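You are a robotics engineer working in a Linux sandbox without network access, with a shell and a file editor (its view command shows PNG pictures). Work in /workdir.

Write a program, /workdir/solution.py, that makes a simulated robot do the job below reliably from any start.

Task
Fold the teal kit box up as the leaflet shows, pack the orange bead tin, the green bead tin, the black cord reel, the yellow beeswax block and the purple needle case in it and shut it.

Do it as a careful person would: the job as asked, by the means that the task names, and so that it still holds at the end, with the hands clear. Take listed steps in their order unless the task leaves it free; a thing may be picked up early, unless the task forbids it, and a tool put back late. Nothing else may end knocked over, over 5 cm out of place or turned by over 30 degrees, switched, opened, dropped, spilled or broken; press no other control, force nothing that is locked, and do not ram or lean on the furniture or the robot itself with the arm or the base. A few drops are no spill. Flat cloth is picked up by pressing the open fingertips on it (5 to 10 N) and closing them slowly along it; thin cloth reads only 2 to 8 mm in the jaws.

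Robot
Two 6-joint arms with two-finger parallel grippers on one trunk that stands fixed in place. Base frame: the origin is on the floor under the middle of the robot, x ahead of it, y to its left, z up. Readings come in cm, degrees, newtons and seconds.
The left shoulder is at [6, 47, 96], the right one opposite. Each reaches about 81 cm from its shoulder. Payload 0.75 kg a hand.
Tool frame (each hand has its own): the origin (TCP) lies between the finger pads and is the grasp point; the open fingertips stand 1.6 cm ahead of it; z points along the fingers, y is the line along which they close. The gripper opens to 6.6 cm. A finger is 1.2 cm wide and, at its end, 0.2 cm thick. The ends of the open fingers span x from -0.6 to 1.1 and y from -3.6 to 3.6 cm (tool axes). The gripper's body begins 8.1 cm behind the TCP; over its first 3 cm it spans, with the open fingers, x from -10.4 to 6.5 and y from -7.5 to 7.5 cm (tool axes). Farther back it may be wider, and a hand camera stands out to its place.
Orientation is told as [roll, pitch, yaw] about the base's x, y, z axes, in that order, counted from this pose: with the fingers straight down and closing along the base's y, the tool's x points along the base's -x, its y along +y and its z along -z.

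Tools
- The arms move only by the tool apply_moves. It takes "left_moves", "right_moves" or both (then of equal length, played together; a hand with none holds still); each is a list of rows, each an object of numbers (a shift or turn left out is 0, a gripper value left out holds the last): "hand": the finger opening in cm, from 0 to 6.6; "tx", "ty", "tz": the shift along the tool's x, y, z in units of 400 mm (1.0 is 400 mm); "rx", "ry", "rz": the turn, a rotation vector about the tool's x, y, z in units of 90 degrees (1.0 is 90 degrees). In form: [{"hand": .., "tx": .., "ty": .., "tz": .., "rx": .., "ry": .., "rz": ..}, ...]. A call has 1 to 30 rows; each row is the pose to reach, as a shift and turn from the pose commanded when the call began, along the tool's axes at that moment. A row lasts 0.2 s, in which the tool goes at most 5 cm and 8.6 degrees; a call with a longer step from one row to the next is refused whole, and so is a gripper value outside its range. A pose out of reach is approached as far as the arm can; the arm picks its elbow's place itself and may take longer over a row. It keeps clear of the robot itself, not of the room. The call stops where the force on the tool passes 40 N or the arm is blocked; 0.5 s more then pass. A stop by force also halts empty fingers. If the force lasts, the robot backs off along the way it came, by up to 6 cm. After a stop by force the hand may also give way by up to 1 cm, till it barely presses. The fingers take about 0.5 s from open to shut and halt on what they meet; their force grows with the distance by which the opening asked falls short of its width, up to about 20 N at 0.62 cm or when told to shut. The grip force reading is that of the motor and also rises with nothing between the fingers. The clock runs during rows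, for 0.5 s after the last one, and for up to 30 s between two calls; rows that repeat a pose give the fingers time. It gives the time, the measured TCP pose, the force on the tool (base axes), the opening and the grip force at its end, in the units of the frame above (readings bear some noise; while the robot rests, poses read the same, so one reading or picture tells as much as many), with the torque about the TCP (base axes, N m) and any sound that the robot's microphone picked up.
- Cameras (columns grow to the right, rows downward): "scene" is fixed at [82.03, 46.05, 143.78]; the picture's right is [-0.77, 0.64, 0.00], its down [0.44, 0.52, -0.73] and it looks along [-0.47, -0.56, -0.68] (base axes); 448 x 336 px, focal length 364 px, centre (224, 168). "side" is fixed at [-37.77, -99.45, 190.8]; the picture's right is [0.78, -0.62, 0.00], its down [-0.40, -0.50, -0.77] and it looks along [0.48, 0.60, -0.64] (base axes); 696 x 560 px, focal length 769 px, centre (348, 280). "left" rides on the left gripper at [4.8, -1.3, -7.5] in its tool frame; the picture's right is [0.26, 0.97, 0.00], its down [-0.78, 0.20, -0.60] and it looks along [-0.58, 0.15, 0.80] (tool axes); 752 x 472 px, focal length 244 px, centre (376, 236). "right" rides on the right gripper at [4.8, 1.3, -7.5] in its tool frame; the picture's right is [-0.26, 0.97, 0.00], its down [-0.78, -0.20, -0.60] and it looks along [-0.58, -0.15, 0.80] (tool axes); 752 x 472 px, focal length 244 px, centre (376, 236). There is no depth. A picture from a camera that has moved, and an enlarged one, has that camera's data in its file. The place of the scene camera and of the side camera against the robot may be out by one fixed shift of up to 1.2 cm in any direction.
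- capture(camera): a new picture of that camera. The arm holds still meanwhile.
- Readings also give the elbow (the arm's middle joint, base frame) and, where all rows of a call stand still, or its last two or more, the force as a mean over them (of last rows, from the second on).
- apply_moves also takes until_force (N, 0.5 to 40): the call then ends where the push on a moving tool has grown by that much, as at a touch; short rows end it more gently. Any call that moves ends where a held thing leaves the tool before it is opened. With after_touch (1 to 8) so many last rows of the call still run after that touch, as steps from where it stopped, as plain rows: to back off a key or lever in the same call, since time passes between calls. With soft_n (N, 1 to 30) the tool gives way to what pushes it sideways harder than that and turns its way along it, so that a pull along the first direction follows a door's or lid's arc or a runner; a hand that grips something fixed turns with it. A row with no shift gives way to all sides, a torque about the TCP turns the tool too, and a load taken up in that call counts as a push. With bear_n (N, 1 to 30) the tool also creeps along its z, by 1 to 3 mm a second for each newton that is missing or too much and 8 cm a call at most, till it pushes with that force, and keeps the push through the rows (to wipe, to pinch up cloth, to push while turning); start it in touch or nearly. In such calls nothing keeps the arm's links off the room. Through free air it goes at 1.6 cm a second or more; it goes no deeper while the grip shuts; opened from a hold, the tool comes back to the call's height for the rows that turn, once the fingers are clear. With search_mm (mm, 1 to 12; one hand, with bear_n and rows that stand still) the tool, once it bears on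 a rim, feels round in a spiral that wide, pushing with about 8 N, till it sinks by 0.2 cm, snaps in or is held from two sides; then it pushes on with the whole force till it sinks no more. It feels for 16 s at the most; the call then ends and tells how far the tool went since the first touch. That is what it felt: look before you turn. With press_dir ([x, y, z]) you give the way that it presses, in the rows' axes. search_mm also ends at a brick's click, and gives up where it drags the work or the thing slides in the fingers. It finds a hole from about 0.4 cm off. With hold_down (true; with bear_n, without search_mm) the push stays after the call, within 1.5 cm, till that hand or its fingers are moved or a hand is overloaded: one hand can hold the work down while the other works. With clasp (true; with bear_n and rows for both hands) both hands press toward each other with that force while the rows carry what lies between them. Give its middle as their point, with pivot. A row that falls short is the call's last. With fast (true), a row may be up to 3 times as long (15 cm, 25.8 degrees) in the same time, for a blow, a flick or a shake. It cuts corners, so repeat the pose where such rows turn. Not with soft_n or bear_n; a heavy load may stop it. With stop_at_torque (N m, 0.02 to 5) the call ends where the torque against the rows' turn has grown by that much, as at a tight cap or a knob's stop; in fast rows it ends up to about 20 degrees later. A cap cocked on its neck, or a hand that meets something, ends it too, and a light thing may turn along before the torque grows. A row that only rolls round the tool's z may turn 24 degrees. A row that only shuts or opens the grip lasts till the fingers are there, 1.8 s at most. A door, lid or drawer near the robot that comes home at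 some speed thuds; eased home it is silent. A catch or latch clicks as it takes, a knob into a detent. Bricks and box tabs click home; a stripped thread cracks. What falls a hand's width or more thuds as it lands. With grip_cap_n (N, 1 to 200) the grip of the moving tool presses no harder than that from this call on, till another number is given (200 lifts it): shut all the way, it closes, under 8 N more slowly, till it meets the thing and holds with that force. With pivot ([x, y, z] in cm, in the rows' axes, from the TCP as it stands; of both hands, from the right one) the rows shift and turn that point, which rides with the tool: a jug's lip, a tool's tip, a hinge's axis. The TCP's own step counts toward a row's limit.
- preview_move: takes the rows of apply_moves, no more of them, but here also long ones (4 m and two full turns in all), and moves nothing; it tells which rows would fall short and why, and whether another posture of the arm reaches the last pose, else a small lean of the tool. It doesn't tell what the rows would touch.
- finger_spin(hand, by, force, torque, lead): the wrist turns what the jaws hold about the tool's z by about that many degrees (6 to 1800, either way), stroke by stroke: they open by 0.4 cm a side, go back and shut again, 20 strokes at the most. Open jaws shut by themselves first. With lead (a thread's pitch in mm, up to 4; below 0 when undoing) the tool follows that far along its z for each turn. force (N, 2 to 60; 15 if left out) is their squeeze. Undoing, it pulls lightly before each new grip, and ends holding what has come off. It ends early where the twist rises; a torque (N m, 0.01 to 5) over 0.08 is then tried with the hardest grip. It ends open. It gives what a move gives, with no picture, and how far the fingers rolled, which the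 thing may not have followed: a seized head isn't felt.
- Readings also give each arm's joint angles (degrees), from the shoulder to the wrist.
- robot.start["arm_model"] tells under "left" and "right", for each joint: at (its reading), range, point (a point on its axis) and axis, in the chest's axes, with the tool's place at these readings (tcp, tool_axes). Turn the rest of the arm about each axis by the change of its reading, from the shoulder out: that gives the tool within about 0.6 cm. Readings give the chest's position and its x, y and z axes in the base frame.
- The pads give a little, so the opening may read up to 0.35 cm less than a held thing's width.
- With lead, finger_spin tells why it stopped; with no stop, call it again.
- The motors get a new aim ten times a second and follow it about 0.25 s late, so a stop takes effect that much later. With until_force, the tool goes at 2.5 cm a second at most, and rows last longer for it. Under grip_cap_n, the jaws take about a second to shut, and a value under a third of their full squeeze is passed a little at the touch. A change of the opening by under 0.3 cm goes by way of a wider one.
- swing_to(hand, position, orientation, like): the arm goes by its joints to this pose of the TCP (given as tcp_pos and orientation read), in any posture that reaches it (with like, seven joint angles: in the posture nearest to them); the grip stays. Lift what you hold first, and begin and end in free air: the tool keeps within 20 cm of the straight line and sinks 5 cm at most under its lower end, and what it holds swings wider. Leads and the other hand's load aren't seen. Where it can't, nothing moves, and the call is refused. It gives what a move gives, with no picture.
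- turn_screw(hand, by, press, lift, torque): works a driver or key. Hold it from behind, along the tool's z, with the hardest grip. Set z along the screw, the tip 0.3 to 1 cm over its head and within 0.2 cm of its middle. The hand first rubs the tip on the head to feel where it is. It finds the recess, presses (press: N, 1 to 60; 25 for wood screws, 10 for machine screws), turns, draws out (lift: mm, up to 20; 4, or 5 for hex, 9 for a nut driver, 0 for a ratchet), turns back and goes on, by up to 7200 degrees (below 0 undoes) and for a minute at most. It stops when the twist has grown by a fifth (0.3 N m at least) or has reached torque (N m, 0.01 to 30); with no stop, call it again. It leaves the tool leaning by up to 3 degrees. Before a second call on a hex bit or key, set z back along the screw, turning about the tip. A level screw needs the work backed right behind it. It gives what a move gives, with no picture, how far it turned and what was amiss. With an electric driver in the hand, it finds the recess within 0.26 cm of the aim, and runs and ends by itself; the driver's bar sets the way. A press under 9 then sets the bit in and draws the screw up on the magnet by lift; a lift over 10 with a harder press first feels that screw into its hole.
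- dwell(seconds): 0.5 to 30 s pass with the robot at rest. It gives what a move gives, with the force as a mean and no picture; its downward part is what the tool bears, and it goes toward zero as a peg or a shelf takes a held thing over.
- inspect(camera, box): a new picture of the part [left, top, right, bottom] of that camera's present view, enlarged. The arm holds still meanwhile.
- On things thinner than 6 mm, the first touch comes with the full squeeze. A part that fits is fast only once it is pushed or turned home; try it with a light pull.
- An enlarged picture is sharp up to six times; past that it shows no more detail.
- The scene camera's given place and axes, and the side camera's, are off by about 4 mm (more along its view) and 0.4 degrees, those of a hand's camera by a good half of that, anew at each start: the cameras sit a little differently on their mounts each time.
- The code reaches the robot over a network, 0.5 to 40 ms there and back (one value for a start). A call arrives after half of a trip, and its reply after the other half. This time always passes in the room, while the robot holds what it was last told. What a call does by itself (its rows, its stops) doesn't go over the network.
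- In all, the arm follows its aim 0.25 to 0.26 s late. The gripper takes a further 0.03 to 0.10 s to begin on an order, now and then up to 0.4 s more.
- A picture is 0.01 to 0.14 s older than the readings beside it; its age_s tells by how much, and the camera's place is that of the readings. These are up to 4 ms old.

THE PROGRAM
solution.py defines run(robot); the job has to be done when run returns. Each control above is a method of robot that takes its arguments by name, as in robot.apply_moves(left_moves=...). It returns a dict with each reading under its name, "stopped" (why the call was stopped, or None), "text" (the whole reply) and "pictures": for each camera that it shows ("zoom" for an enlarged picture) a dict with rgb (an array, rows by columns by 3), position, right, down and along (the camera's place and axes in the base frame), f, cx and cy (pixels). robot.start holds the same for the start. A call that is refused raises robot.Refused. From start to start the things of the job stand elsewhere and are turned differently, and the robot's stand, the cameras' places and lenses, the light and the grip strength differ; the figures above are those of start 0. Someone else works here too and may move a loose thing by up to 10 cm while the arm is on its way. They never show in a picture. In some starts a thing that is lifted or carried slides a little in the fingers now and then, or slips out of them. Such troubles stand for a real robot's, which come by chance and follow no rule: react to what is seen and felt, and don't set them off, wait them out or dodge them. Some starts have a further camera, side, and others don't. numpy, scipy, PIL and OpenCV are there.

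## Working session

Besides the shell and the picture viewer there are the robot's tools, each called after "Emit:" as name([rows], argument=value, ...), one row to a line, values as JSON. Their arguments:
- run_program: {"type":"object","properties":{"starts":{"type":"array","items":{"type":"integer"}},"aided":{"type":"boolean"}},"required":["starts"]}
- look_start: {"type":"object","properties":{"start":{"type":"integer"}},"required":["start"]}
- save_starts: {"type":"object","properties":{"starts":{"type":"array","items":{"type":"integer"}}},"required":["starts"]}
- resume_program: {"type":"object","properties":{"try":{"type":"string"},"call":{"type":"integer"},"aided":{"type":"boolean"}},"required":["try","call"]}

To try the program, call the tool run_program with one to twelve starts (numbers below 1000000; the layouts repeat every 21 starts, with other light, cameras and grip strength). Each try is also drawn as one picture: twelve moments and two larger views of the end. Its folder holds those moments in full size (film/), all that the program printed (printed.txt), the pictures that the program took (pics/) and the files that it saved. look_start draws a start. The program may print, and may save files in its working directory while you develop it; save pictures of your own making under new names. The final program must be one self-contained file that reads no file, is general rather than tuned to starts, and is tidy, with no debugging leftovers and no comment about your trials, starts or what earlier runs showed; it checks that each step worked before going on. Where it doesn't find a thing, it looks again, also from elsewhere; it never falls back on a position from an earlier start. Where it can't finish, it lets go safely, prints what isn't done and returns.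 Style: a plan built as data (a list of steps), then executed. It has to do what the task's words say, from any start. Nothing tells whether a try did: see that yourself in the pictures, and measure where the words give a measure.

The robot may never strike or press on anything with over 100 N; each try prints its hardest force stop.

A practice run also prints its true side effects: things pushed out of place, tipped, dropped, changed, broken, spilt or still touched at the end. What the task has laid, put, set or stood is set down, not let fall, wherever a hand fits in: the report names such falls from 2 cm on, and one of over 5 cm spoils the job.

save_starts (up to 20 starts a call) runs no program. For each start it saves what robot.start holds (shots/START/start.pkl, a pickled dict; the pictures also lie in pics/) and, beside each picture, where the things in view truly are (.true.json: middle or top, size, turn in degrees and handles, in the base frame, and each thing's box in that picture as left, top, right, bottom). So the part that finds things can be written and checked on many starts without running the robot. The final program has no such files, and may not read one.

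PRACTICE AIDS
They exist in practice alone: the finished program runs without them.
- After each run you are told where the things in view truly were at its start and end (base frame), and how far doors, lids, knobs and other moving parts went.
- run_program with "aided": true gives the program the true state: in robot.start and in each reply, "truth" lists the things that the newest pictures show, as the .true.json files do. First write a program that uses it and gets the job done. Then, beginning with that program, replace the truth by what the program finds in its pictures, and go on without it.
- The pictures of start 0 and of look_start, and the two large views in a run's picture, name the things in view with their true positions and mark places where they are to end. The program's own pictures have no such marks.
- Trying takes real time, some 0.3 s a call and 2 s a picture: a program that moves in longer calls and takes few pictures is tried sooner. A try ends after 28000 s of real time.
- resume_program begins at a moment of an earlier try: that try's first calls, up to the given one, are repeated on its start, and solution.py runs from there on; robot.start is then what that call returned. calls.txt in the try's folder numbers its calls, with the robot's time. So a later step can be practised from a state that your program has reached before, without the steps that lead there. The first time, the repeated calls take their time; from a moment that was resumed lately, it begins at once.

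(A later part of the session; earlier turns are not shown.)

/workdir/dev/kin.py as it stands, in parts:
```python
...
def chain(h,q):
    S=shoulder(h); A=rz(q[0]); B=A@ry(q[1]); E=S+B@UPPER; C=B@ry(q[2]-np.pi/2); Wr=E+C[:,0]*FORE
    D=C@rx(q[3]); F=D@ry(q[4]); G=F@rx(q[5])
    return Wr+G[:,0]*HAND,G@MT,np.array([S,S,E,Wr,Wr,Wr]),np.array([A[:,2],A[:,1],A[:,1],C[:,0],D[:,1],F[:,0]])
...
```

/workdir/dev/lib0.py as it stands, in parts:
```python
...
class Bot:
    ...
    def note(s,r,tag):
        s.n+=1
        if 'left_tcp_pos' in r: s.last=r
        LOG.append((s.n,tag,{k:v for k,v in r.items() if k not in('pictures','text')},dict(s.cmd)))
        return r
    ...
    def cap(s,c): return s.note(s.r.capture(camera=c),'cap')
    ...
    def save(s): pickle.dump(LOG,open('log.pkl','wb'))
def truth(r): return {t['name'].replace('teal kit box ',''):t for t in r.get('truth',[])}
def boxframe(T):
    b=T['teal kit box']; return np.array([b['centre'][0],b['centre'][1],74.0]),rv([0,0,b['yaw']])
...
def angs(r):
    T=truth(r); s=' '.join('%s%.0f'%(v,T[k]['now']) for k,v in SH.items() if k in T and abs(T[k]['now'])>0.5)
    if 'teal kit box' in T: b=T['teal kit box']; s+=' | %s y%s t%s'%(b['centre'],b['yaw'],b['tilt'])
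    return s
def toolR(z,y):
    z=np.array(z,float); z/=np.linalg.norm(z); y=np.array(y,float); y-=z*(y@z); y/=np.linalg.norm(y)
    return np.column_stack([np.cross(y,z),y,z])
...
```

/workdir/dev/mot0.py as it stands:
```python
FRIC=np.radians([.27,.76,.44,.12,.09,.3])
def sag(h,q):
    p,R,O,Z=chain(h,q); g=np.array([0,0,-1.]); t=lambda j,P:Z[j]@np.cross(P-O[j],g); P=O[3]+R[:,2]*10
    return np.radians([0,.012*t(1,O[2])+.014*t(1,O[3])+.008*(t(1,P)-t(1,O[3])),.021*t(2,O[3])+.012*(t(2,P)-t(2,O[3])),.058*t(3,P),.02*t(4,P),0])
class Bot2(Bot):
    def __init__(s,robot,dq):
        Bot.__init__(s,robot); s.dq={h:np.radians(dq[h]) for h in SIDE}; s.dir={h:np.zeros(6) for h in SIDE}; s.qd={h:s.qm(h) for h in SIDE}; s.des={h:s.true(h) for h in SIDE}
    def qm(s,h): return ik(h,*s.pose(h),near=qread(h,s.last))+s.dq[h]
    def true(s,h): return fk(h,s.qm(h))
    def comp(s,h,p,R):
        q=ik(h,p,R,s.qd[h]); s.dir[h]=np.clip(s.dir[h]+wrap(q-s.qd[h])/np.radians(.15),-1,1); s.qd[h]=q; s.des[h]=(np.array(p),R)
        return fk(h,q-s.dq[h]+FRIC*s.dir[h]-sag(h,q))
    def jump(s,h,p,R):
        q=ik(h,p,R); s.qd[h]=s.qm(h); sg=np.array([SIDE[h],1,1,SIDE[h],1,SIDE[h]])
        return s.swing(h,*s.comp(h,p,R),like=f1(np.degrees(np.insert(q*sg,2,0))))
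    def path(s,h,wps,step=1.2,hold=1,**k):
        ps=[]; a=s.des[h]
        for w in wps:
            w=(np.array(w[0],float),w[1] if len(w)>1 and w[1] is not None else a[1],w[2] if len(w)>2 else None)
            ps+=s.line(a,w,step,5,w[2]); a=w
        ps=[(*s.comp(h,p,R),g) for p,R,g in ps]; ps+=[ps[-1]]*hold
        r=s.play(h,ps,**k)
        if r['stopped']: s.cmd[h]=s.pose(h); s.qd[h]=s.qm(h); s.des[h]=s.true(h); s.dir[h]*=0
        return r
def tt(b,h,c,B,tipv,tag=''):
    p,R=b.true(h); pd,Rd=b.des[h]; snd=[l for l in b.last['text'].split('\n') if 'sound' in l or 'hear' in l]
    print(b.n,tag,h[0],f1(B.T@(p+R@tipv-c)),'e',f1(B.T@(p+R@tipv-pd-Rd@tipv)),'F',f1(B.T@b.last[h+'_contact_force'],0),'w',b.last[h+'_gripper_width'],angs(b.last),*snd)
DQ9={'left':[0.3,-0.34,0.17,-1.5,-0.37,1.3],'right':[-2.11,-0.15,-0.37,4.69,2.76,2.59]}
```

```bash
cd /workdir; cat >> dev/fit4.py <<'EOF'
    if run=='006_start3' and h=='right':
        res=e-(-np.array([.26,.88,.42,.15,.1,.32])*np.sign(dm)+np.array([0,.173,.18,1.1,.3,0])*G)
        for i in range(0,44):
            print(i,round(dt[i],1),'dc',np.degrees(dq[i]).round(1),'dm',dm[i].round(1),'res',np.where(np.abs(dm[i])>.2,res[i],np.nan),'q2 %.0f'%np.degrees(qm[i,2]))
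EOF
python3 dev/fit4.py | tail -44
```

```text
0 0.9 dc [ 0.   2.4  2.  -0.9 -4.3  1.2] dm [-0.   2.4  1.1 -0.9 -4.3  1.4] res [  nan  0.13  0.05 -0.23 -0.    0.14] q2 81
1 1.4 dc [ 0.5 -0.9  1.8 -0.5 -0.8  1. ] dm [ 0.2 -0.   1.6 -0.3 -0.7  0.8] res [-0.11   nan -0.2  -0.01  0.13 -0.06] q2 83
2 1.3 dc [ 0.3 -0.3  0.3 -0.2  0.1  0.4] dm [ 0.2 -0.   0.4 -0.  -0.1  0.2] res [  nan   nan -0.06   nan   nan -0.2 ] q2 83
3 0.7 dc [ 0.2 -0.2  1.5 -0.5 -1.3  0.7] dm [ 0.4 -0.   1.4 -0.6 -1.1  0.9] res [-0.     nan -0.18  0.01  0.18  0.05] q2 84
4 2.2 dc [  0.1  17.9 -33.2   7.9  38.4   4.3] dm [  0.1  16.2 -31.4   7.5  37.4   4.2] res [  nan -0.37  0.69 -0.04 -0.59 -0.03] q2 53
5 1.3 dc [-0.2  0.7 -1.2  0.   0.4 -0.2] dm [-0.   1.  -1.8  0.   1.   0.2] res [  nan -0.06  0.07   nan -0.03  0.39] q2 51
6 0.8 dc [ 0.1  0.7 -1.6  0.   0.9  0. ] dm [-0.   0.5 -1.1  0.1  0.5 -0.1] res [  nan -0.31  0.58   nan -0.35   nan] q2 50
7 1.3 dc [ 0.7  1.7 -5.5  0.   3.8  0.4] dm [ 0.7  2.  -5.8 -0.   4.   0.3] res [ 0.09 -0.05  0.2    nan -0.22  0.23] q2 44
8 6.5 dc [ -11.5    4.2    6.8   36.   -19.2 -147.1] dm [ -11.1    4.3    5.7   35.8  -18.7 -147. ] res [ 0.01  0.02 -0.09  0.23  0.06 -0.28] q2 50
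9 3.5 dc [ -5.7   2.1   3.4  18.   -9.6 -73.5] dm [ -5.7   2.    3.5  17.5  -9.6 -73.2] res [ 0.05 -0.02  0.05 -0.12  0.08  0.06] q2 54
10 1.3 dc [ 0.6 -0.5  1.5  0.6 -1.1 -0.5] dm [-0.   0.1  1.5  0.7 -1.1 -0.7] res [  nan   nan  0.01  0.01  0.05 -0.06] q2 55
11 1.4 dc [-0.   0.4 -0.2  0.1 -0.1 -0.2] dm [ 0.   0.1 -0.1  0.   0.  -0.2] res [  nan   nan   nan   nan   nan -0.03] q2 55
12 1.3 dc [ 0.3  1.6 -5.5 -2.2  2.4  3.8] dm [ 0.3  1.5 -5.  -1.9  2.1  3.5] res [ 0.03  0.05 -0.23 -0.14  0.15  0.26] q2 50
13 1.5 dc [  5.8 -16.3  12.9 -19.8  11.8  21.4] dm [  6.  -14.5  11.7 -19.6  11.6  21.7] res [ 0.25  0.2  -0.57 -0.05  0.01  0.53] q2 62
14 0.7 dc [ 0.9  2.9 -4.1 -0.3  0.7  1.5] dm [ 0.7  1.1 -3.2 -0.5  0.9  1.3] res [ 0.06  0.19 -0.48 -0.23  0.24  0.32] q2 59
15 0.9 dc [ 0.3 -1.5  3.   0.3 -1.5 -0.5] dm [ 0.2  0.1  2.   0.1 -1.1 -0. ] res [-0.03   nan -0.62   nan  0.38   nan] q2 61
16 1.4 dc [ 0.6 -1.   1.7  0.1 -0.9  0.2] dm [ 0.7 -0.8  1.9  0.1 -1.1 -0.1] res [ 0.08  0.2  -0.49   nan  0.23   nan] q2 62
17 6.5 dc [ -0.8   7.4 -11.8 -12.8   1.  148.3] dm [ -0.3   5.6 -10.5 -12.3   0.6 147.8] res [ 0.1   0.06 -0.06 -0.16 -0.01  0.03] q2 52
18 1.3 dc [ 0.4 -0.2 -0.7 -0.2  0.8  0.7] dm [-0.   0.1 -0.8 -0.1  0.9  0.7] res [  nan   nan -0.16   nan  0.1   0.09] q2 51
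19 1.3 dc [ 0.4 -1.2  1.4 -0.1 -0.3  0.4] dm [ 0.2 -0.1  0.6 -0.1 -0.1  0.4] res [  nan   nan -0.06   nan   nan  0.08] q2 52
20 1.3 dc [-0.2  1.7 -3.7 -0.2  2.1  0.4] dm [-0.   0.3 -3.  -0.2  1.9  0.4] res [  nan  0.14 -0.15 -0.08  0.1   0.05] q2 49
21 5.5 dc [   3.4   -3.3    9.4    1.2   -6.2 -123.7] dm [   3.2   -1.7    8.7    1.    -6.1 -122.9] res [-0.02 -0.06  0.01  0.13  0.03  0.24] q2 57
22 1.4 dc [ 0.3 -1.4  2.9  0.2 -1.5 -0.1] dm [ 0.3 -1.3  2.9  0.1 -1.6 -0.3] res [-0.04  0.11 -0.03   nan -0.03  0.07] q2 60
23 1.3 dc [-0.7 -0.3  0.2  0.1  0.2 -0.7] dm [-0.1 -0.3  0.2  0.1  0.2 -0.8] res [  nan  0.06 -0.04   nan   nan -0.  ] q2 61
24 0.7 dc [ 0.1  3.6 -7.3 -0.5  3.5  1.3] dm [ 0.   1.6 -6.1 -0.3  3.4  0.9] res [  nan -0.17  0.28 -0.03  0.    0.25] q2 54
25 5.1 dc [  -7.5    2.2    1.6   27.6   -3.2 -114. ] dm [  -7.3    2.4    0.8   27.2   -3.3 -113.9] res [ 0.08 -0.01  0.34  0.03 -0.28 -0.29] q2 55
26 1.4 dc [-0.6  0.6 -1.8 -0.4  1.2  0.4] dm [-0.6  0.6 -1.  -0.   1.   0. ] res [ 0.01 -0.08  0.28   nan -0.26   nan] q2 54
27 1.3 dc [-0.4  1.2 -1.4 -0.1  0.4 -0.2] dm [-0.4  1.3 -1.7 -0.1  0.6 -0.1] res [ 0.04 -0.01  0.02   nan -0.08   nan] q2 53
28 0.7 dc [ 1.2 -2.5  3.9  0.4 -1.7 -0.1] dm [ 0.6 -0.5  2.6  0.1 -1.5 -0.1] res [-0.06  0.25 -0.39   nan -0.04   nan] q2 55
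29 4.0 dc [ 14.1   6.8 -15.2 -80.5  -7.8  81.5] dm [ 14.    4.8 -14.1 -79.3  -7.6  81.3] res [-0.2  -0.03 -0.22  0.3   0.13 -0.2 ] q2 41
30 0.8 dc [ 1.1 -3.4  5.5 -1.4 -1.   2.6] dm [ 1.2 -1.5  4.7 -1.6 -1.2  2.8] res [-0.05  0.14 -0.12  0.11 -0.09 -0.05] q2 46
31 0.7 dc [-0.1  1.  -1.7  0.4  0.5 -0.7] dm [ 0.   0.  -0.9  0.   0.5 -0. ] res [  nan   nan -0.12   nan  0.07   nan] q2 45
32 1.3 dc [-1.5  0.2 -0.2  0.6 -0.9 -1.4] dm [-1.2  0.  -0.2  0.6 -0.8 -1.4] res [-0.14   nan -0.16  0.1  -0.01 -0.06] q2 45
33 6.6 dc [ -4.6  -3.7  -1.9  28.1  25.9 149.2] dm [ -4.3  -2.9  -2.1  27.9  25.3 148.7] res [ 0.09 -0.22 -0.26 -0.03 -0.41  0.12] q2 43
34 2.3 dc [-1.4 -1.1 -0.6  8.4  7.8 44.8] dm [-1.4 -1.  -0.4  8.4  8.2 44.7] res [ 0.08 -0.11 -0.06 -0.01  0.03  0.03] q2 42
35 1.3 dc [-0.2 -0.1 -1.2 -0.   1.2 -0.3] dm [-0.2  0.  -1.3  0.   1.4  0. ] res [ 0.08   nan -0.24   nan  0.22   nan] q2 41
36 0.9 dc [-0.2  2.8 -5.1  0.   2.3 -0.2] dm [-0.3  1.5 -5.7  0.   2.6 -0.1] res [-0.04  0.42 -0.87   nan  0.52   nan] q2 35
37 1.3 dc [-0.2  0.7 -1.1 -0.   0.4 -0.2] dm [-0.1  0.4 -0.5 -0.  -0.  -0.1] res [  nan  0.13 -0.3    nan   nan   nan] q2 35
38 6.6 dc [   0.3  -21.2   50.3  -33.2  -64.6 -141.8] dm [  -0.1  -19.8   49.8  -33.1  -64.4 -141.7] res [  nan -0.11  0.04 -0.07 -0.04  0.03] q2 84
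39 0.7 dc [ 0.5  0.6 -1.6  0.8  1.1 -0.6] dm [ 0.3 -0.  -1.   0.9  1.1 -1.1] res [-0.07   nan -0.13  0.37  0.16 -0.51] q2 83
40 0.7 dc [-0.1  0.1  0.3 -0.4 -0.5  0.3] dm [ 0.  -0.  -0.1 -0.1  0.1 -0.1] res [nan nan nan nan nan nan] q2 83
41 1.3 dc [-0.9 -2.6  3.3 -0.  -1.  -0.5] dm [-0.4 -1.7  2.6  0.  -1.1 -0.4] res [ 0.04  0.03 -0.4    nan  0.39 -0.83] q2 86
42 4.7 dc [ -9.2   7.1  -3.9  77.7   5.8 101.2] dm [ -9.2   5.5  -2.7  77.1   5.1 100.9] res [ 0.04  0.16  0.01  0.2  -0.03 -0.49] q2 83
43 1.3 dc [ 0.1 -0.4  0.9  0.6 -0.4 -0.6] dm [-0.   0.1  0.   0.9 -0.3  0. ] res [  nan   nan   nan  0.49 -0.12   nan] q2 83
```

```bash
cd /workdir; python3 - <<'EOF'
s=open('dev/mot0.py').read()
a=s.index('def sag'); e=s.index('class Bot2')
s=s[:a]+'''def sag(h,q):
    p,R,O,Z=chain(h,q); g=np.array([0,0,-1.])
    M=[(.8,(O[1]+O[2])/2,1),(.7,O[2]+(O[3]-O[2])*.55,2),(.75,O[3]+R[:,2]*7-R[:,0]*1,5)]
    return np.radians([0,.17,.18,1.1,.3,0])*np.array([sum(m*Z[j]@np.cross(P-O[j],g) for m,P,last in M if j<=last) for j in range(6)])*.0981
'''+s[e:]
s=s.replace('[.27,.76,.44,.12,.09,.3]','[.27,.79,.44,.13,.1,.32]')
open('dev/mot0.py','w').write(s)
EOF
cat > dev/e5.py <<'EOF'
def run(robot):
    b=Bot2(robot,DQ9); T=truth(robot.start); c,B=boxframe(T)
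    W=lambda *q: c+B@np.array(q,float)
    Rr=B@toolR([-.45,0,-1],[0,1,0]); tr_=np.array([0,0,1.6])
    Rl=B@toolR([.18,0,-1],[-1,0,0]); tl=np.array([0,3.3,1.6])
    L=lambda *q:(W(*q)-Rl@tl,Rl); Rt=lambda *q:(W(*q)-Rr@tr_,Rr)
    b.jump('left',*L(-15,0,10)); tt(b,'left',c,B,tl)
    b.jump('right',*Rt(4,0,8)); tt(b,'right',c,B,tr_)
    for z in (2,1,.5,0,-.3):
        b.path('right',[Rt(4,0,z)]); tt(b,'right',c,B,tr_,'z%s'%z)
    c,B=boxframe(truth(b.last))
    for z in (2,.6,.3,.1):
        b.path('left',[L(-13.3,0,z)]); tt(b,'left',c,B,tl,'z%s'%z)
    b.cap('side'); b.cap('left')
    for x in (-12.9,-12.5):
        b.path('left',[L(x,0,.15)]); tt(b,'left',c,B,tl,'x%s'%x)
    b.cap('left')
    arc=lambda a,r:L(-8.65-r*np.cos(np.radians(a)),0,r*np.sin(np.radians(a))+.1)
    for a in (4,8,16,30,45):
        b.path('left',[arc(a,3.8)]); tt(b,'left',c,B,tl,'a%s'%a)
    b.cap('left')
    for a in (60,90,120,150):
        b.path('left',[arc(x,3.6) for x in range(30,a+1,15)]); tt(b,'left',c,B,tl,'a%s'%a)
        b.cap('left')
        b.path('left',[arc(x,3.6) for x in range(a,19,-10)]); print(angs(b.last))
        b.note(robot.dwell(seconds=5),'dwell'); print(angs(b.last))
    b.note(robot.dwell(seconds=30),'dwell'); print(angs(b.last))
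    b.cap('side')
    b.save()
EOF
cat dev/lib0.py dev/kin.py dev/mot0.py dev/e5.py > solution.py
```

```text
(no output)
```

Emit:
run_program(starts=[9], aided=true)

```text
start 9: the program ran to its end; ended at 93 s after 40 calls; force stops 0; side effects: kit box is still touched; picture: runs/008_start9/film.png
truly, at the start (base frame, cm): teal kit box middle [37.9, 7.4, 74.1], turned -82.0 degrees; orange bead tin middle [39.0, -19.6, 75.0], turned 92.0 degrees; teal kit box inside top [38.1, 7.4, 74.3], turned -82.0 degrees; green bead tin middle [28.4, -14.0, 75.0], turned 93.0 degrees; black cord reel middle [47.0, -20.6, 75.1], turned -157.0 degrees; yellow beeswax block middle [52.5, -11.2, 74.9], turned -32.0 degrees; purple needle case middle [38.1, -11.8, 74.8], turned -72.0 degrees; teal kit box front wall middle [29.4, 6.2, 74.1], turned to -0.0 degrees (shut 90.0, open 0.0); teal kit box wall top middle [27.0, 5.8, 74.1], turned to -0.0 degrees (shut 90.0, open 0.0); teal kit box right side middle [39.4, -3.4, 74.1], turned to 0.0 degrees (shut 90.0, open 0.0); teal kit box inner wall middle [24.5, 5.5, 74.1], turned to 0.0 degrees (shut 90.0, open 0.0); teal kit box right front ear middle [30.7, -4.5, 74.1], turned to -0.0 degrees (shut 90.0, open 0.0); teal kit box back wall middle [46.4, 8.5, 74.1], turned to -0.0 degrees (shut 90.0, open 0.0); teal kit box left side middle [36.4, 18.1, 74.1], turned to 0.0 degrees (shut 90.0, open 0.0); teal kit box left front ear middle [27.7, 16.8, 74.1], turned to -0.0 degrees (shut 90.0, open 0.0); teal kit box right back ear middle [47.8, -2.2, 74.1], turned to 0.0 degrees (shut 90.0, open 0.0)
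truly, at the end (base frame, cm): teal kit box middle [38.3, 8.0, 74.1], turned -82.0 degrees; orange bead tin middle [39.0, -19.6, 75.0], turned 92.0 degrees; teal kit box inside top [38.4, 8.0, 74.3], turned -82.0 degrees; green bead tin middle [28.4, -14.0, 75.0], turned 93.0 degrees; black cord reel middle [47.0, -20.6, 75.1], turned -157.0 degrees; yellow beeswax block middle [52.5, -11.2, 74.9], turned -32.0 degrees; purple needle case middle [38.1, -11.8, 74.8], turned -72.0 degrees; teal kit box left side middle [36.8, 18.7, 74.2], turned to 0.8 degrees (shut 90.0, open 0.0); teal kit box right side middle [39.7, -2.7, 74.2], turned to 0.0 degrees (shut 90.0, open 0.0); teal kit box left front ear middle [28.1, 17.6, 74.2], turned to -0.0 degrees (shut 90.0, open 0.0); teal kit box left back ear middle [45.3, 19.8, 74.2], turned to 0.0 degrees (shut 90.0, open 0.0); teal kit box front wall middle [29.8, 6.9, 74.1], turned to 0.0 degrees (shut 90.0, open 0.0); teal kit box back wall middle [46.8, 9.2, 74.1], turned to 0.0 degrees (shut 90.0, open 0.0); teal kit box right front ear middle [31.0, -3.8, 74.2], turned to 0.0 degrees (shut 90.0, open 0.0); teal kit box right back ear middle [48.1, -1.6, 74.2], turned to 0.0 degrees (shut 90.0, open 0.0); teal kit box wall top middle [27.3, 6.6, 74.2], turned to -0.0 degrees (shut 90.0, open 0.0)
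truly, parts that move: teal kit box front wall turns from 90 (shut) to 0 (open) degrees: -0 at the start, -0 to -0 on the way, 0 at the end; teal kit box wall top turns from 90 (shut) to 0 (open) degrees: -0 at the start, -0 to -0 on the way, -0 at the end; teal kit box right side turns from 90 (shut) to 0 (open) degrees: 0 at the start, 0 to 0 on the way, 0 at the end; teal kit box inner wall turns from 90 (shut) to 0 (open) degrees: 0 at the start, 0 to 0 on the way, -0 at the end; teal kit box right front ear turns from 90 (shut) to 0 (open) degrees: -0 at the start, -0 to -0 on the way, 0 at the end; teal kit box back wall turns from 90 (shut) to 0 (open) degrees: -0 at the start, -0 to -0 on the way, 0 at the end; teal kit box left side turns from 90 (shut) to 0 (open) degrees: 0 at the start, 0 to 3.4 on the way, 0.8 at the end; teal kit box left front ear turns from 90 (shut) to 0 (open) degrees: -0 at the start, -0 to -0 on the way, -0 at the end
 z2 r [4.03, 0.03, 2.05] e [0.03, 0.03, 0.05] F [-2.0, 3.0, 3.0] w 6.6  | [37.9, 7.4, 74.1] y-82.0 t0
4 z1 r [4.06, -0.14, 0.85] e [0.06, -0.14, -0.15] F [4.0, -3.0, 3.0] w 6.6  | [37.9, 7.4, 74.1] y-82.0 t0
5 z0.5 r [4.09, -0.16, 0.55] e [0.09, -0.16, 0.05] F [9.0, -8.0, 6.0] w 6.6  | [37.9, 7.4, 74.1] y-82.0 t0
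6 z0 r [3.82, 0.07, 0.54] e [-0.18, 0.07, 0.54] F [5.0, -5.0, 9.0] w 6.6  | [38.1, 7.7, 74.1] y-82.0 t0
7 z-0.3 r [3.78, 0.12, 0.54] e [-0.22, 0.12, 0.84] F [10.0, -8.0, 11.0] w 6.6  | [38.1, 7.7, 74.1] y-82.0 t0
8 z2 l [-13.34, -0.03, 1.9] e [-0.04, -0.03, -0.1] F [-5.0, -4.0, 4.0] w 6.6  | [38.1, 7.8, 74.1] y-82.0 t0
9 z0.6 l [-13.13, 0.04, 0.53] e [0.17, 0.04, -0.07] F [-1.0, -1.0, 2.0] w 6.6  | [38.2, 7.8, 74.1] y-82.0 t0
10 z0.3 l [-13.09, 0.03, 0.31] e [0.21, 0.03, 0.01] F [0.0, -1.0, 2.0] w 6.6  | [38.2, 7.8, 74.1] y-82.0 t0
11 z0.1 l [-13.11, 0.04, 0.16] e [0.19, 0.04, 0.06] F [-1.0, -1.0, 5.0] w 6.6  | [38.2, 7.8, 74.1] y-82.0 t0
14 x-12.9 l [-13.11, 0.04, 0.16] e [-0.21, 0.04, 0.01] F [-7.0, -3.0, 5.0] w 6.6  | [38.2, 7.8, 74.1] y-82.0 t0
15 x-12.5 l [-12.97, 0.13, 0.18] e [-0.47, 0.13, 0.03] F [-10.0, -6.0, 8.0] w 6.6  | [38.2, 7.8, 74.1] y-82.0 t0
17 a4 l [-12.96, 0.12, 0.21] e [-0.51, 0.12, -0.15] F [-3.0, -0.0, -4.0] w 6.6  | [38.2, 7.8, 74.1] y-82.0 t0
18 a8 l [-12.98, 0.11, 0.4] e [-0.56, 0.11, -0.23] F [-4.0, 1.0, -6.0] w 6.6 LS3 | [38.2, 7.8, 74.1] y-82.0 t0
19 a16 l [-12.22, 0.08, 1.29] e [0.08, 0.08, 0.14] F [-1.0, -0.0, -4.0] w 6.6 LS1 | [38.2, 7.8, 74.1] y-82.0 t0
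20 a30 l [-11.92, 0.07, 2.17] e [0.02, 0.07, 0.17] F [-1.0, -0.0, -5.0] w 6.6 LS1 | [38.2, 7.8, 74.1] y-82.0 t0
21 a45 l [-11.38, 0.07, 2.92] e [-0.04, 0.07, 0.14] F [-1.0, -1.0, -5.0] w 6.6 LS1 | [38.2, 7.8, 74.1] y-82.0 t0
23 a60 l [-10.35, 0.11, 3.55] e [0.1, 0.11, 0.33] F [-3.0, -1.0, -2.0] w 6.6 LS1 | [38.2, 7.9, 74.1] y-82.0 t0
LS1 | [38.2, 7.9, 74.1] y-82.0 t0
LS1 | [38.2, 7.9, 74.1] y-82.0 t0
27 a90 l [-8.68, 0.02, 3.55] e [-0.03, 0.02, -0.15] F [-6.0, -3.0, 2.0] w 6.6 LS1 | [38.2, 7.9, 74.1] y-82.0 t0
LS1 | [38.2, 7.9, 74.1] y-82.0 t0
LS1 | [38.2, 7.9, 74.1] y-82.0 t0
31 a120 l [-6.94, 0.03, 3.19] e [-0.09, 0.03, -0.03] F [-6.0, -4.0, 2.0] w 6.6 LS1 | [38.2, 7.9, 74.1] y-82.0 t0
LS1 | [38.2, 7.9, 74.1] y-82.0 t0
LS1 | [38.2, 8.0, 74.1] y-82.0 t0
35 a150 l [-5.59, 0.06, 1.83] e [-0.06, 0.06, -0.07] F [-6.0, -4.0, 2.0] w 6.6 LS1 | [38.3, 8.0, 74.1] y-82.0 t0
LS1 | [38.3, 8.0, 74.1] y-82.0 t0
LS1 | [38.3, 8.0, 74.1] y-82.0 t0
LS1 | [38.3, 8.0, 74.1] y-82.0 t0
```

```bash
cd /workdir; cat > dev/e5.py <<'EOF'
def run(robot):
    b=Bot2(robot,DQ9); T=truth(robot.start); c,B=boxframe(T)
    W=lambda *q: c+B@np.array(q,float)
    Rr=B@toolR([-.45,0,-1],[0,1,0]); tr_=np.array([0,0,1.6])
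    Rl=B@toolR([.18,0,-1],[-1,0,0]); tl=np.array([0,3.3,1.6])
    L=lambda *q:(W(*q)-Rl@tl,Rl); Rt=lambda *q:(W(*q)-Rr@tr_,Rr)
    b.jump('left',*L(-15,0,10))
    b.jump('right',*Rt(4,0,8))
    b.path('right',[Rt(4,0,2)]);b.path('right',[Rt(4,0,-.8)]); tt(b,'right',c,B,tr_)
    arc=lambda a,r:L(-8.65-r*np.cos(np.radians(a)),0,4.3*np.sin(np.radians(a))+.1)
    done=False
    for tilt,pre in ((10,.6),(10,1.2),(0,1.2),(30,1.0),(50,.8),(10,2)):
        c,B=boxframe(truth(b.last)); Rl=B@toolR([np.tan(np.radians(tilt)),0,-1],[-1,0,0])
        if tilt==0: Rl=B@toolR([.08,0,-1],[-1,0,0])
        b.path('left',[L(-13.4,0,3)]); b.path('left',[L(-13.35,0,.1)]); tt(b,'left',c,B,tl,'tilt %s pre %s'%(tilt,pre))
        b.path('left',[L(-13+pre,0,.2)]); tt(b,'left',c,B,tl)
        b.path('left',[arc(a,4.35-pre) for a in (6,14,24)],hold=0); tt(b,'left',c,B,tl)
        if truth(b.last)['left side']['now']>10: done=True; break
    b.cap('left')
    if done:
      b.path('left',[L(-14,0,1.8),L(-14,0,.4)]); print(angs(b.last))
      arc=lambda a,r:L(-8.65-r*np.cos(np.radians(a)),0,r*np.sin(np.radians(a))+.3)
      b.path('left',[arc(3,3.6)]); 
      for a in (60,90,120,150):
        b.path('left',[arc(x,3.4) for x in range(15,a+1,15)]); tt(b,'left',c,B,tl,'a%s'%a)
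        b.cap('left')
        b.path('left',[arc(x,3.4) for x in range(a,9,-10)]); print(angs(b.last))
        b.note(robot.dwell(seconds=5),'dwell'); print(angs(b.last))
      b.note(robot.dwell(seconds=30),'dwell'); print(angs(b.last))
    b.cap('side')
    b.save()
EOF
cat dev/lib0.py dev/kin.py dev/mot0.py dev/e5.py > solution.py
```

```text
(no output)
```

Emit:
run_program(starts=[9], aided=true)

```text
start 9: the program ran to its end; ended at 93 s after 33 calls; force stops 0; side effects: kit box is still touched; kit box left side is still touched; picture: runs/009_start9/film.png
truly, at the start (base frame, cm): teal kit box middle [37.9, 7.4, 74.1], turned -82.0 degrees; orange bead tin middle [39.0, -19.6, 75.0], turned 92.0 degrees; teal kit box inside top [38.1, 7.4, 74.3], turned -82.0 degrees; green bead tin middle [28.4, -14.0, 75.0], turned 93.0 degrees; black cord reel middle [47.0, -20.6, 75.1], turned -157.0 degrees; yellow beeswax block middle [52.5, -11.2, 74.9], turned -32.0 degrees; purple needle case middle [38.1, -11.8, 74.8], turned -72.0 degrees; teal kit box front wall middle [29.4, 6.2, 74.1], turned to -0.0 degrees (shut 90.0, open 0.0); teal kit box wall top middle [27.0, 5.8, 74.1], turned to -0.0 degrees (shut 90.0, open 0.0); teal kit box right side middle [39.4, -3.4, 74.1], turned to 0.0 degrees (shut 90.0, open 0.0); teal kit box inner wall middle [24.5, 5.5, 74.1], turned to 0.0 degrees (shut 90.0, open 0.0); teal kit box right front ear middle [30.7, -4.5, 74.1], turned to -0.0 degrees (shut 90.0, open 0.0); teal kit box back wall middle [46.4, 8.5, 74.1], turned to -0.0 degrees (shut 90.0, open 0.0); teal kit box left side middle [36.4, 18.1, 74.1], turned to 0.0 degrees (shut 90.0, open 0.0); teal kit box left front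 ear middle [27.7, 16.8, 74.1], turned to -0.0 degrees (shut 90.0, open 0.0); teal kit box right back ear middle [47.8, -2.2, 74.1], turned to 0.0 degrees (shut 90.0, open 0.0)
truly, at the end (base frame, cm): teal kit box middle [38.4, 8.3, 74.1], turned -83.0 degrees; orange bead tin middle [39.0, -19.6, 75.0], turned 92.0 degrees; teal kit box inside top [38.6, 8.3, 74.3], turned -83.0 degrees; green bead tin middle [28.4, -14.0, 75.0], turned 93.0 degrees; black cord reel middle [47.0, -20.6, 75.1], turned -157.0 degrees; yellow beeswax block middle [52.5, -11.2, 74.9], turned -32.0 degrees; purple needle case middle [38.1, -11.8, 74.8], turned -72.0 degrees; teal kit box left side middle [37.0, 19.0, 74.2], turned to 1.2 degrees (shut 90.0, open 0.0); teal kit box right side middle [39.8, -2.4, 74.2], turned to 0.2 degrees (shut 90.0, open 0.0); teal kit box left front ear middle [28.3, 17.9, 74.2], turned to -0.0 degrees (shut 90.0, open 0.0); teal kit box left back ear middle [45.5, 20.1, 74.2], turned to 0.2 degrees (shut 90.0, open 0.0); teal kit box front wall middle [29.9, 7.2, 74.2], turned to 0.0 degrees (shut 90.0, open 0.0); teal kit box back wall middle [46.9, 9.4, 74.2], turned to 0.0 degrees (shut 90.0, open 0.0); teal kit box right back ear middle [48.3, -1.3, 74.2], turned to 0.2 degrees (shut 90.0, open 0.0); teal kit box right front ear middle [31.1, -3.5, 74.2], turned to 0.0 degrees (shut 90.0, open 0.0); teal kit box wall top middle [27.5, 6.9, 74.2], turned to -0.0 degrees (shut 90.0, open 0.0)
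truly, parts that move: teal kit box front wall turns from 90 (shut) to 0 (open) degrees: -0 at the start, -0 to 0.1 on the way, 0 at the end; teal kit box wall top turns from 90 (shut) to 0 (open) degrees: -0 at the start, -0 to -0 on the way, -0 at the end; teal kit box right side turns from 90 (shut) to 0 (open) degrees: 0 at the start, 0 to 0.3 on the way, 0.2 at the end; teal kit box inner wall turns from 90 (shut) to 0 (open) degrees: 0 at the start, 0 to 0 on the way, -0 at the end; teal kit box right front ear turns from 90 (shut) to 0 (open) degrees: -0 at the start, -0 to -0 on the way, 0 at the end; teal kit box back wall turns from 90 (shut) to 0 (open) degrees: -0 at the start, -0 to -0 on the way, 0 at the end; teal kit box left side turns from 90 (shut) to 0 (open) degrees: 0 at the start, 0 to 15.6 on the way, 1.2 at the end; teal kit box left front ear turns from 90 (shut) to 0 (open) degrees: -0 at the start, -0 to -0 on the way, -0 at the end
4  r [3.38, 0.41, 0.55] e [-0.62, 0.41, 1.35] F [3.0, -2.0, 10.0] w 6.6  | [38.3, 8.2, 74.1] y-82.0 t0
6 tilt 10 pre 0.6 l [-13.35, 0.04, 0.17] e [0.0, 0.04, 0.07] F [-1.0, 2.0, 6.0] w 6.6  | [38.3, 8.2, 74.1] y-82.0 t0
7  l [-12.96, 0.18, 0.15] e [-0.56, 0.18, -0.05] F [-7.0, -4.0, 4.0] w 6.6  | [38.3, 8.2, 74.1] y-82.0 t0
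8  l [-12.04, -0.03, 1.92] e [0.03, -0.03, 0.07] F [-1.0, 0.0, -4.0] w 6.6 LS1 | [38.3, 8.2, 74.1] y-82.0 t0
10 tilt 10 pre 1.2 l [-13.59, 0.08, 0.15] e [-0.24, 0.08, 0.05] F [1.0, -0.0, 8.0] w 6.6 LS1 | [38.3, 8.2, 74.1] y-82.0 t0
11  l [-12.83, 0.32, 0.14] e [-1.03, 0.32, -0.06] F [-13.0, -5.0, 10.0] w 6.6 LS1 | [38.3, 8.2, 74.1] y-82.0 t0
12  l [-12.7, 0.36, 1.26] e [-1.17, 0.36, -0.59] F [-6.0, 2.0, -8.0] w 6.6 LS16 | [38.4, 8.2, 74.2] y-82.0 t0
LS1 | [38.4, 8.2, 74.1] y-83.0 t0
16 a60 l [-10.36, 0.11, 3.36] e [-0.01, 0.11, 0.11] F [-1.0, -1.0, -4.0] w 6.6 LS2 | [38.4, 8.2, 74.1] y-83.0 t0
LS2 | [38.4, 8.2, 74.1] y-83.0 t0
LS2 | [38.4, 8.2, 74.1] y-83.0 t0
20 a90 l [-8.72, 0.04, 3.63] e [-0.07, 0.04, -0.07] F [-6.0, -4.0, 2.0] w 6.6 LS2 | [38.4, 8.2, 74.1] y-83.0 t0
LS2 | [38.4, 8.2, 74.1] y-83.0 t0
LS2 | [38.4, 8.2, 74.1] y-83.0 t0
24 a120 l [-7.01, 0.02, 3.2] e [-0.06, 0.02, -0.04] F [-6.0, -4.0, 2.0] w 6.6 LS2 | [38.4, 8.2, 74.1] y-83.0 t0
LS2 | [38.4, 8.3, 74.1] y-83.0 t0
LS2 | [38.4, 8.3, 74.1] y-83.0 t0
28 a150 l [-5.75, 0.1, 1.92] e [-0.05, 0.1, -0.08] F [-6.0, -4.0, 2.0] w 6.6 LS2 | [38.4, 8.3, 74.1] y-83.0 t0
LS2 | [38.4, 8.3, 74.1] y-83.0 t0
LS2 | [38.4, 8.3, 74.1] y-83.0 t0
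LS1 | [38.4, 8.3, 74.1] y-83.0 t0
```

```bash
cd /workdir; cat > dev/e5.py <<'EOF'
def run(robot):
    b=Bot2(robot,DQ9); T=truth(robot.start); c,B=boxframe(T)
    W=lambda *q: c+B@np.array(q,float)
    Rr=B@toolR([-.45,0,-1],[0,1,0]); tr_=np.array([0,0,1.6])
    Rl=B@toolR([.1,0,-1],[-1,0,0]); tl=np.array([0,3.3,1.6])
    L=lambda *q:(W(*q)-Rl@tl,Rl); Rt=lambda *q:(W(*q)-Rr@tr_,Rr)
    b.jump('left',*L(-15,0,10))
    b.jump('right',*Rt(4,0,8))
    b.path('right',[Rt(4,0,2)]);b.path('right',[Rt(4,0,-.8)])
    arc=lambda a,r:L(-8.65-r*np.cos(np.radians(a)),0,4.3*np.sin(np.radians(a))+.1)
    pre=1.4
    c,B=boxframe(truth(b.last))
    b.path('left',[L(-13.4,0,3)]); b.path('left',[L(-13.35,0,.1)])
    b.path('left',[L(-13+pre,0,.2)]); tt(b,'left',c,B,tl)
    b.path('left',[arc(a,4.35-pre) for a in (6,14,24)],hold=0); tt(b,'left',c,B,tl)
    for x,z in ((-11,2.2),(-10.5,2.6),(-10,2.9),(-9.3,3.1),(-8.6,3.2)):
        b.path('left',[L(x,0,z)],hold=0); tt(b,'left',c,B,tl)
    b.cap('left')
    if truth(b.last)['left side']['now']>10:
      b.path('left',[L(-12,0,4),L(-14,0,3),L(-14,0,.4)]); print(angs(b.last))
      arc=lambda a,r:L(-8.65-r*np.cos(np.radians(a)),0,r*np.sin(np.radians(a))+.3)
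      b.path('left',[arc(3,3.6)]); 
      for a in (90,120,150):
        b.path('left',[arc(x,3.4) for x in range(15,a+1,15)]); tt(b,'left',c,B,tl,'a%s'%a)
        b.cap('left')
        b.path('left',[arc(x,3.4) for x in range(a,9,-10)]); print(angs(b.last))
        b.note(robot.dwell(seconds=5),'dwell'); print(angs(b.last))
      b.note(robot.dwell(seconds=30),'dwell'); print(angs(b.last))
    b.cap('side')
    b.save()
EOF
cat dev/lib0.py dev/kin.py dev/mot0.py dev/e5.py > solution.py
```

```text
(no output)
```

Emit:
run_program(starts=[9], aided=true)

```text
start 9: the program ran to its end; ended at 16 s after 15 calls; force stops 0; side effects: kit box is still touched; picture: runs/010_start9/film.png
truly, at the start (base frame, cm): teal kit box middle [37.9, 7.4, 74.1], turned -82.0 degrees; orange bead tin middle [39.0, -19.6, 75.0], turned 92.0 degrees; teal kit box inside top [38.1, 7.4, 74.3], turned -82.0 degrees; green bead tin middle [28.4, -14.0, 75.0], turned 93.0 degrees; black cord reel middle [47.0, -20.6, 75.1], turned -157.0 degrees; yellow beeswax block middle [52.5, -11.2, 74.9], turned -32.0 degrees; purple needle case middle [38.1, -11.8, 74.8], turned -72.0 degrees; teal kit box front wall middle [29.4, 6.2, 74.1], turned to -0.0 degrees (shut 90.0, open 0.0); teal kit box wall top middle [27.0, 5.8, 74.1], turned to -0.0 degrees (shut 90.0, open 0.0); teal kit box right side middle [39.4, -3.4, 74.1], turned to 0.0 degrees (shut 90.0, open 0.0); teal kit box inner wall middle [24.5, 5.5, 74.1], turned to 0.0 degrees (shut 90.0, open 0.0); teal kit box right front ear middle [30.7, -4.5, 74.1], turned to -0.0 degrees (shut 90.0, open 0.0); teal kit box back wall middle [46.4, 8.5, 74.1], turned to -0.0 degrees (shut 90.0, open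 0.0); teal kit box left side middle [36.4, 18.1, 74.1], turned to 0.0 degrees (shut 90.0, open 0.0); teal kit box left front ear middle [27.7, 16.8, 74.1], turned to -0.0 degrees (shut 90.0, open 0.0); teal kit box right back ear middle [47.8, -2.2, 74.1], turned to 0.0 degrees (shut 90.0, open 0.0)
truly, at the end (base frame, cm): teal kit box middle [38.3, 8.1, 74.1], turned -83.0 degrees; orange bead tin middle [39.0, -19.6, 75.0], turned 92.0 degrees; teal kit box inside top [38.5, 8.1, 74.3], turned -83.0 degrees; green bead tin middle [28.4, -14.0, 75.0], turned 93.0 degrees; black cord reel middle [47.0, -20.6, 75.1], turned -157.0 degrees; yellow beeswax block middle [52.5, -11.2, 74.9], turned -32.0 degrees; purple needle case middle [38.1, -11.8, 74.8], turned -72.0 degrees; teal kit box right side middle [39.7, -2.7, 74.2], turned to 0.0 degrees (shut 90.0, open 0.0); teal kit box left side middle [36.9, 18.8, 74.1], turned to -0.0 degrees (shut 90.0, open 0.0); teal kit box front wall middle [29.8, 7.0, 74.1], turned to 0.0 degrees (shut 90.0, open 0.0); teal kit box back wall middle [46.8, 9.1, 74.1], turned to 0.0 degrees (shut 90.0, open 0.0); teal kit box right front ear middle [30.9, -3.8, 74.2], turned to 0.0 degrees (shut 90.0, open 0.0); teal kit box right back ear middle [48.1, -1.6, 74.2], turned to 0.0 degrees (shut 90.0, open 0.0); teal kit box left front ear middle [28.2, 17.7, 74.2], turned to 0.0 degrees (shut 90.0, open 0.0); teal kit box left back ear middle [45.4, 19.8, 74.2], turned to 0.0 degrees (shut 90.0, open 0.0); teal kit box wall top middle [27.3, 6.7, 74.2], turned to -0.0 degrees (shut 90.0, open 0.0)
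truly, parts that move: teal kit box front wall turns from 90 (shut) to 0 (open) degrees: -0 at the start, -0 to -0 on the way, 0 at the end; teal kit box wall top turns from 90 (shut) to 0 (open) degrees: -0 at the start, -0 to -0 on the way, -0 at the end; teal kit box right side turns from 90 (shut) to 0 (open) degrees: 0 at the start, 0 to 0 on the way, 0 at the end; teal kit box inner wall turns from 90 (shut) to 0 (open) degrees: 0 at the start, 0 to 0 on the way, -0 at the end; teal kit box right front ear turns from 90 (shut) to 0 (open) degrees: -0 at the start, -0 to -0 on the way, 0 at the end; teal kit box back wall turns from 90 (shut) to 0 (open) degrees: -0 at the start, -0 to -0 on the way, 0 at the end; teal kit box left side turns from 90 (shut) to 0 (open) degrees: 0 at the start, 0 to 0 on the way, -0 at the end; teal kit box left front ear turns from 90 (shut) to 0 (open) degrees: -0 at the start, -0 to -0 on the way, 0 at the end
7  l [-12.89, 0.2, 0.12] e [-1.29, 0.2, -0.08] F [-16.0, -8.0, 10.0] w 6.6  | [38.2, 8.0, 74.1] y-82.0 t0
8  l [-11.37, 0.08, 1.92] e [-0.02, 0.08, 0.07] F [1.0, -1.0, -3.0] w 6.6  | [38.3, 8.0, 74.1] y-83.0 t0
9  l [-11.05, 0.11, 2.27] e [-0.05, 0.11, 0.07] F [-0.0, 1.0, -4.0] w 6.6  | [38.3, 8.0, 74.1] y-83.0 t0
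10  l [-10.54, 0.06, 2.63] e [-0.04, 0.06, 0.03] F [-1.0, -1.0, -4.0] w 6.6  | [38.3, 8.0, 74.1] y-83.0 t0
11  l [-10.03, 0.1, 3.04] e [-0.03, 0.1, 0.14] F [-5.0, -3.0, 2.0] w 6.6  | [38.3, 8.0, 74.1] y-83.0 t0
12  l [-9.39, -0.0, 3.01] e [-0.09, -0.0, -0.09] F [-7.0, -2.0, 2.0] w 6.6  | [38.3, 8.0, 74.1] y-83.0 t0
13  l [-8.69, 0.05, 3.12] e [-0.09, 0.05, -0.08] F [-7.0, -4.0, 2.0] w 6.6  | [38.3, 8.1, 74.1] y-83.0 t0
```

```bash
cd /workdir; cat > dev/e5.py <<'EOF'
def run(robot):
    b=Bot2(robot,DQ9); T=truth(robot.start); c,B=boxframe(T)
    W=lambda *q: c+B@np.array(q,float)
    Rr=B@toolR([-.45,0,-1],[0,1,0]); tr_=np.array([0,0,1.6])
    Rl=B@toolR([.1,0,-1],[-1,0,0]); tl=np.array([0,3.3,1.6])
    L=lambda *q:(W(*q)-Rl@tl,Rl); Rt=lambda *q:(W(*q)-Rr@tr_,Rr)
    b.jump('left',*L(-15,0,10))
    b.jump('right',*Rt(4,0,8))
    b.path('right',[Rt(4,0,2)]);b.path('right',[Rt(4,0,-.8)])
    def st():
        p,R=b.true('left'); t=B.T@(p+R@tl-c); F=B.T@b.last['left_contact_force']
        return '(%.2f %.2f F%.0f %.0f a%.1f)'%(t[0],t[2],F[0],F[2],truth(b.last)['left side']['now'])
    for tilt in (6,15,25,40,55):
      for pre in (.5,.9,1.3):
        c,B=boxframe(truth(b.last)); Rl=B@toolR([np.tan(np.radians(tilt)),0,-1],[-1,0,0])
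        b.path('left',[L(-13.4,0,2)]); b.path('left',[L(-13.3,0,.15)]); s=st()
        b.path('left',[L(-13+pre,0,.2)]); s+=st()
        if pre==.9: b.note(robot.inspect(camera='left',box=[400,160,526,239]),'z')
        b.path('left',[L(-13+pre,0,.5)],hold=0); s+=st()
        b.path('left',[L(-13+pre,0,1.0)],hold=0); s+=st()
        b.path('left',[L(-13+pre,0,1.4)],hold=0); s+=st()
        print(tilt,pre,s)
        b.path('left',[L(-13.8,0,1.6),L(-13,0,3),L(-12,0,2),L(-12,0,.3),L(-12,0,2)])
    b.save()
EOF
cat dev/lib0.py dev/kin.py dev/mot0.py dev/e5.py > solution.py
```

```text
(no output)
```

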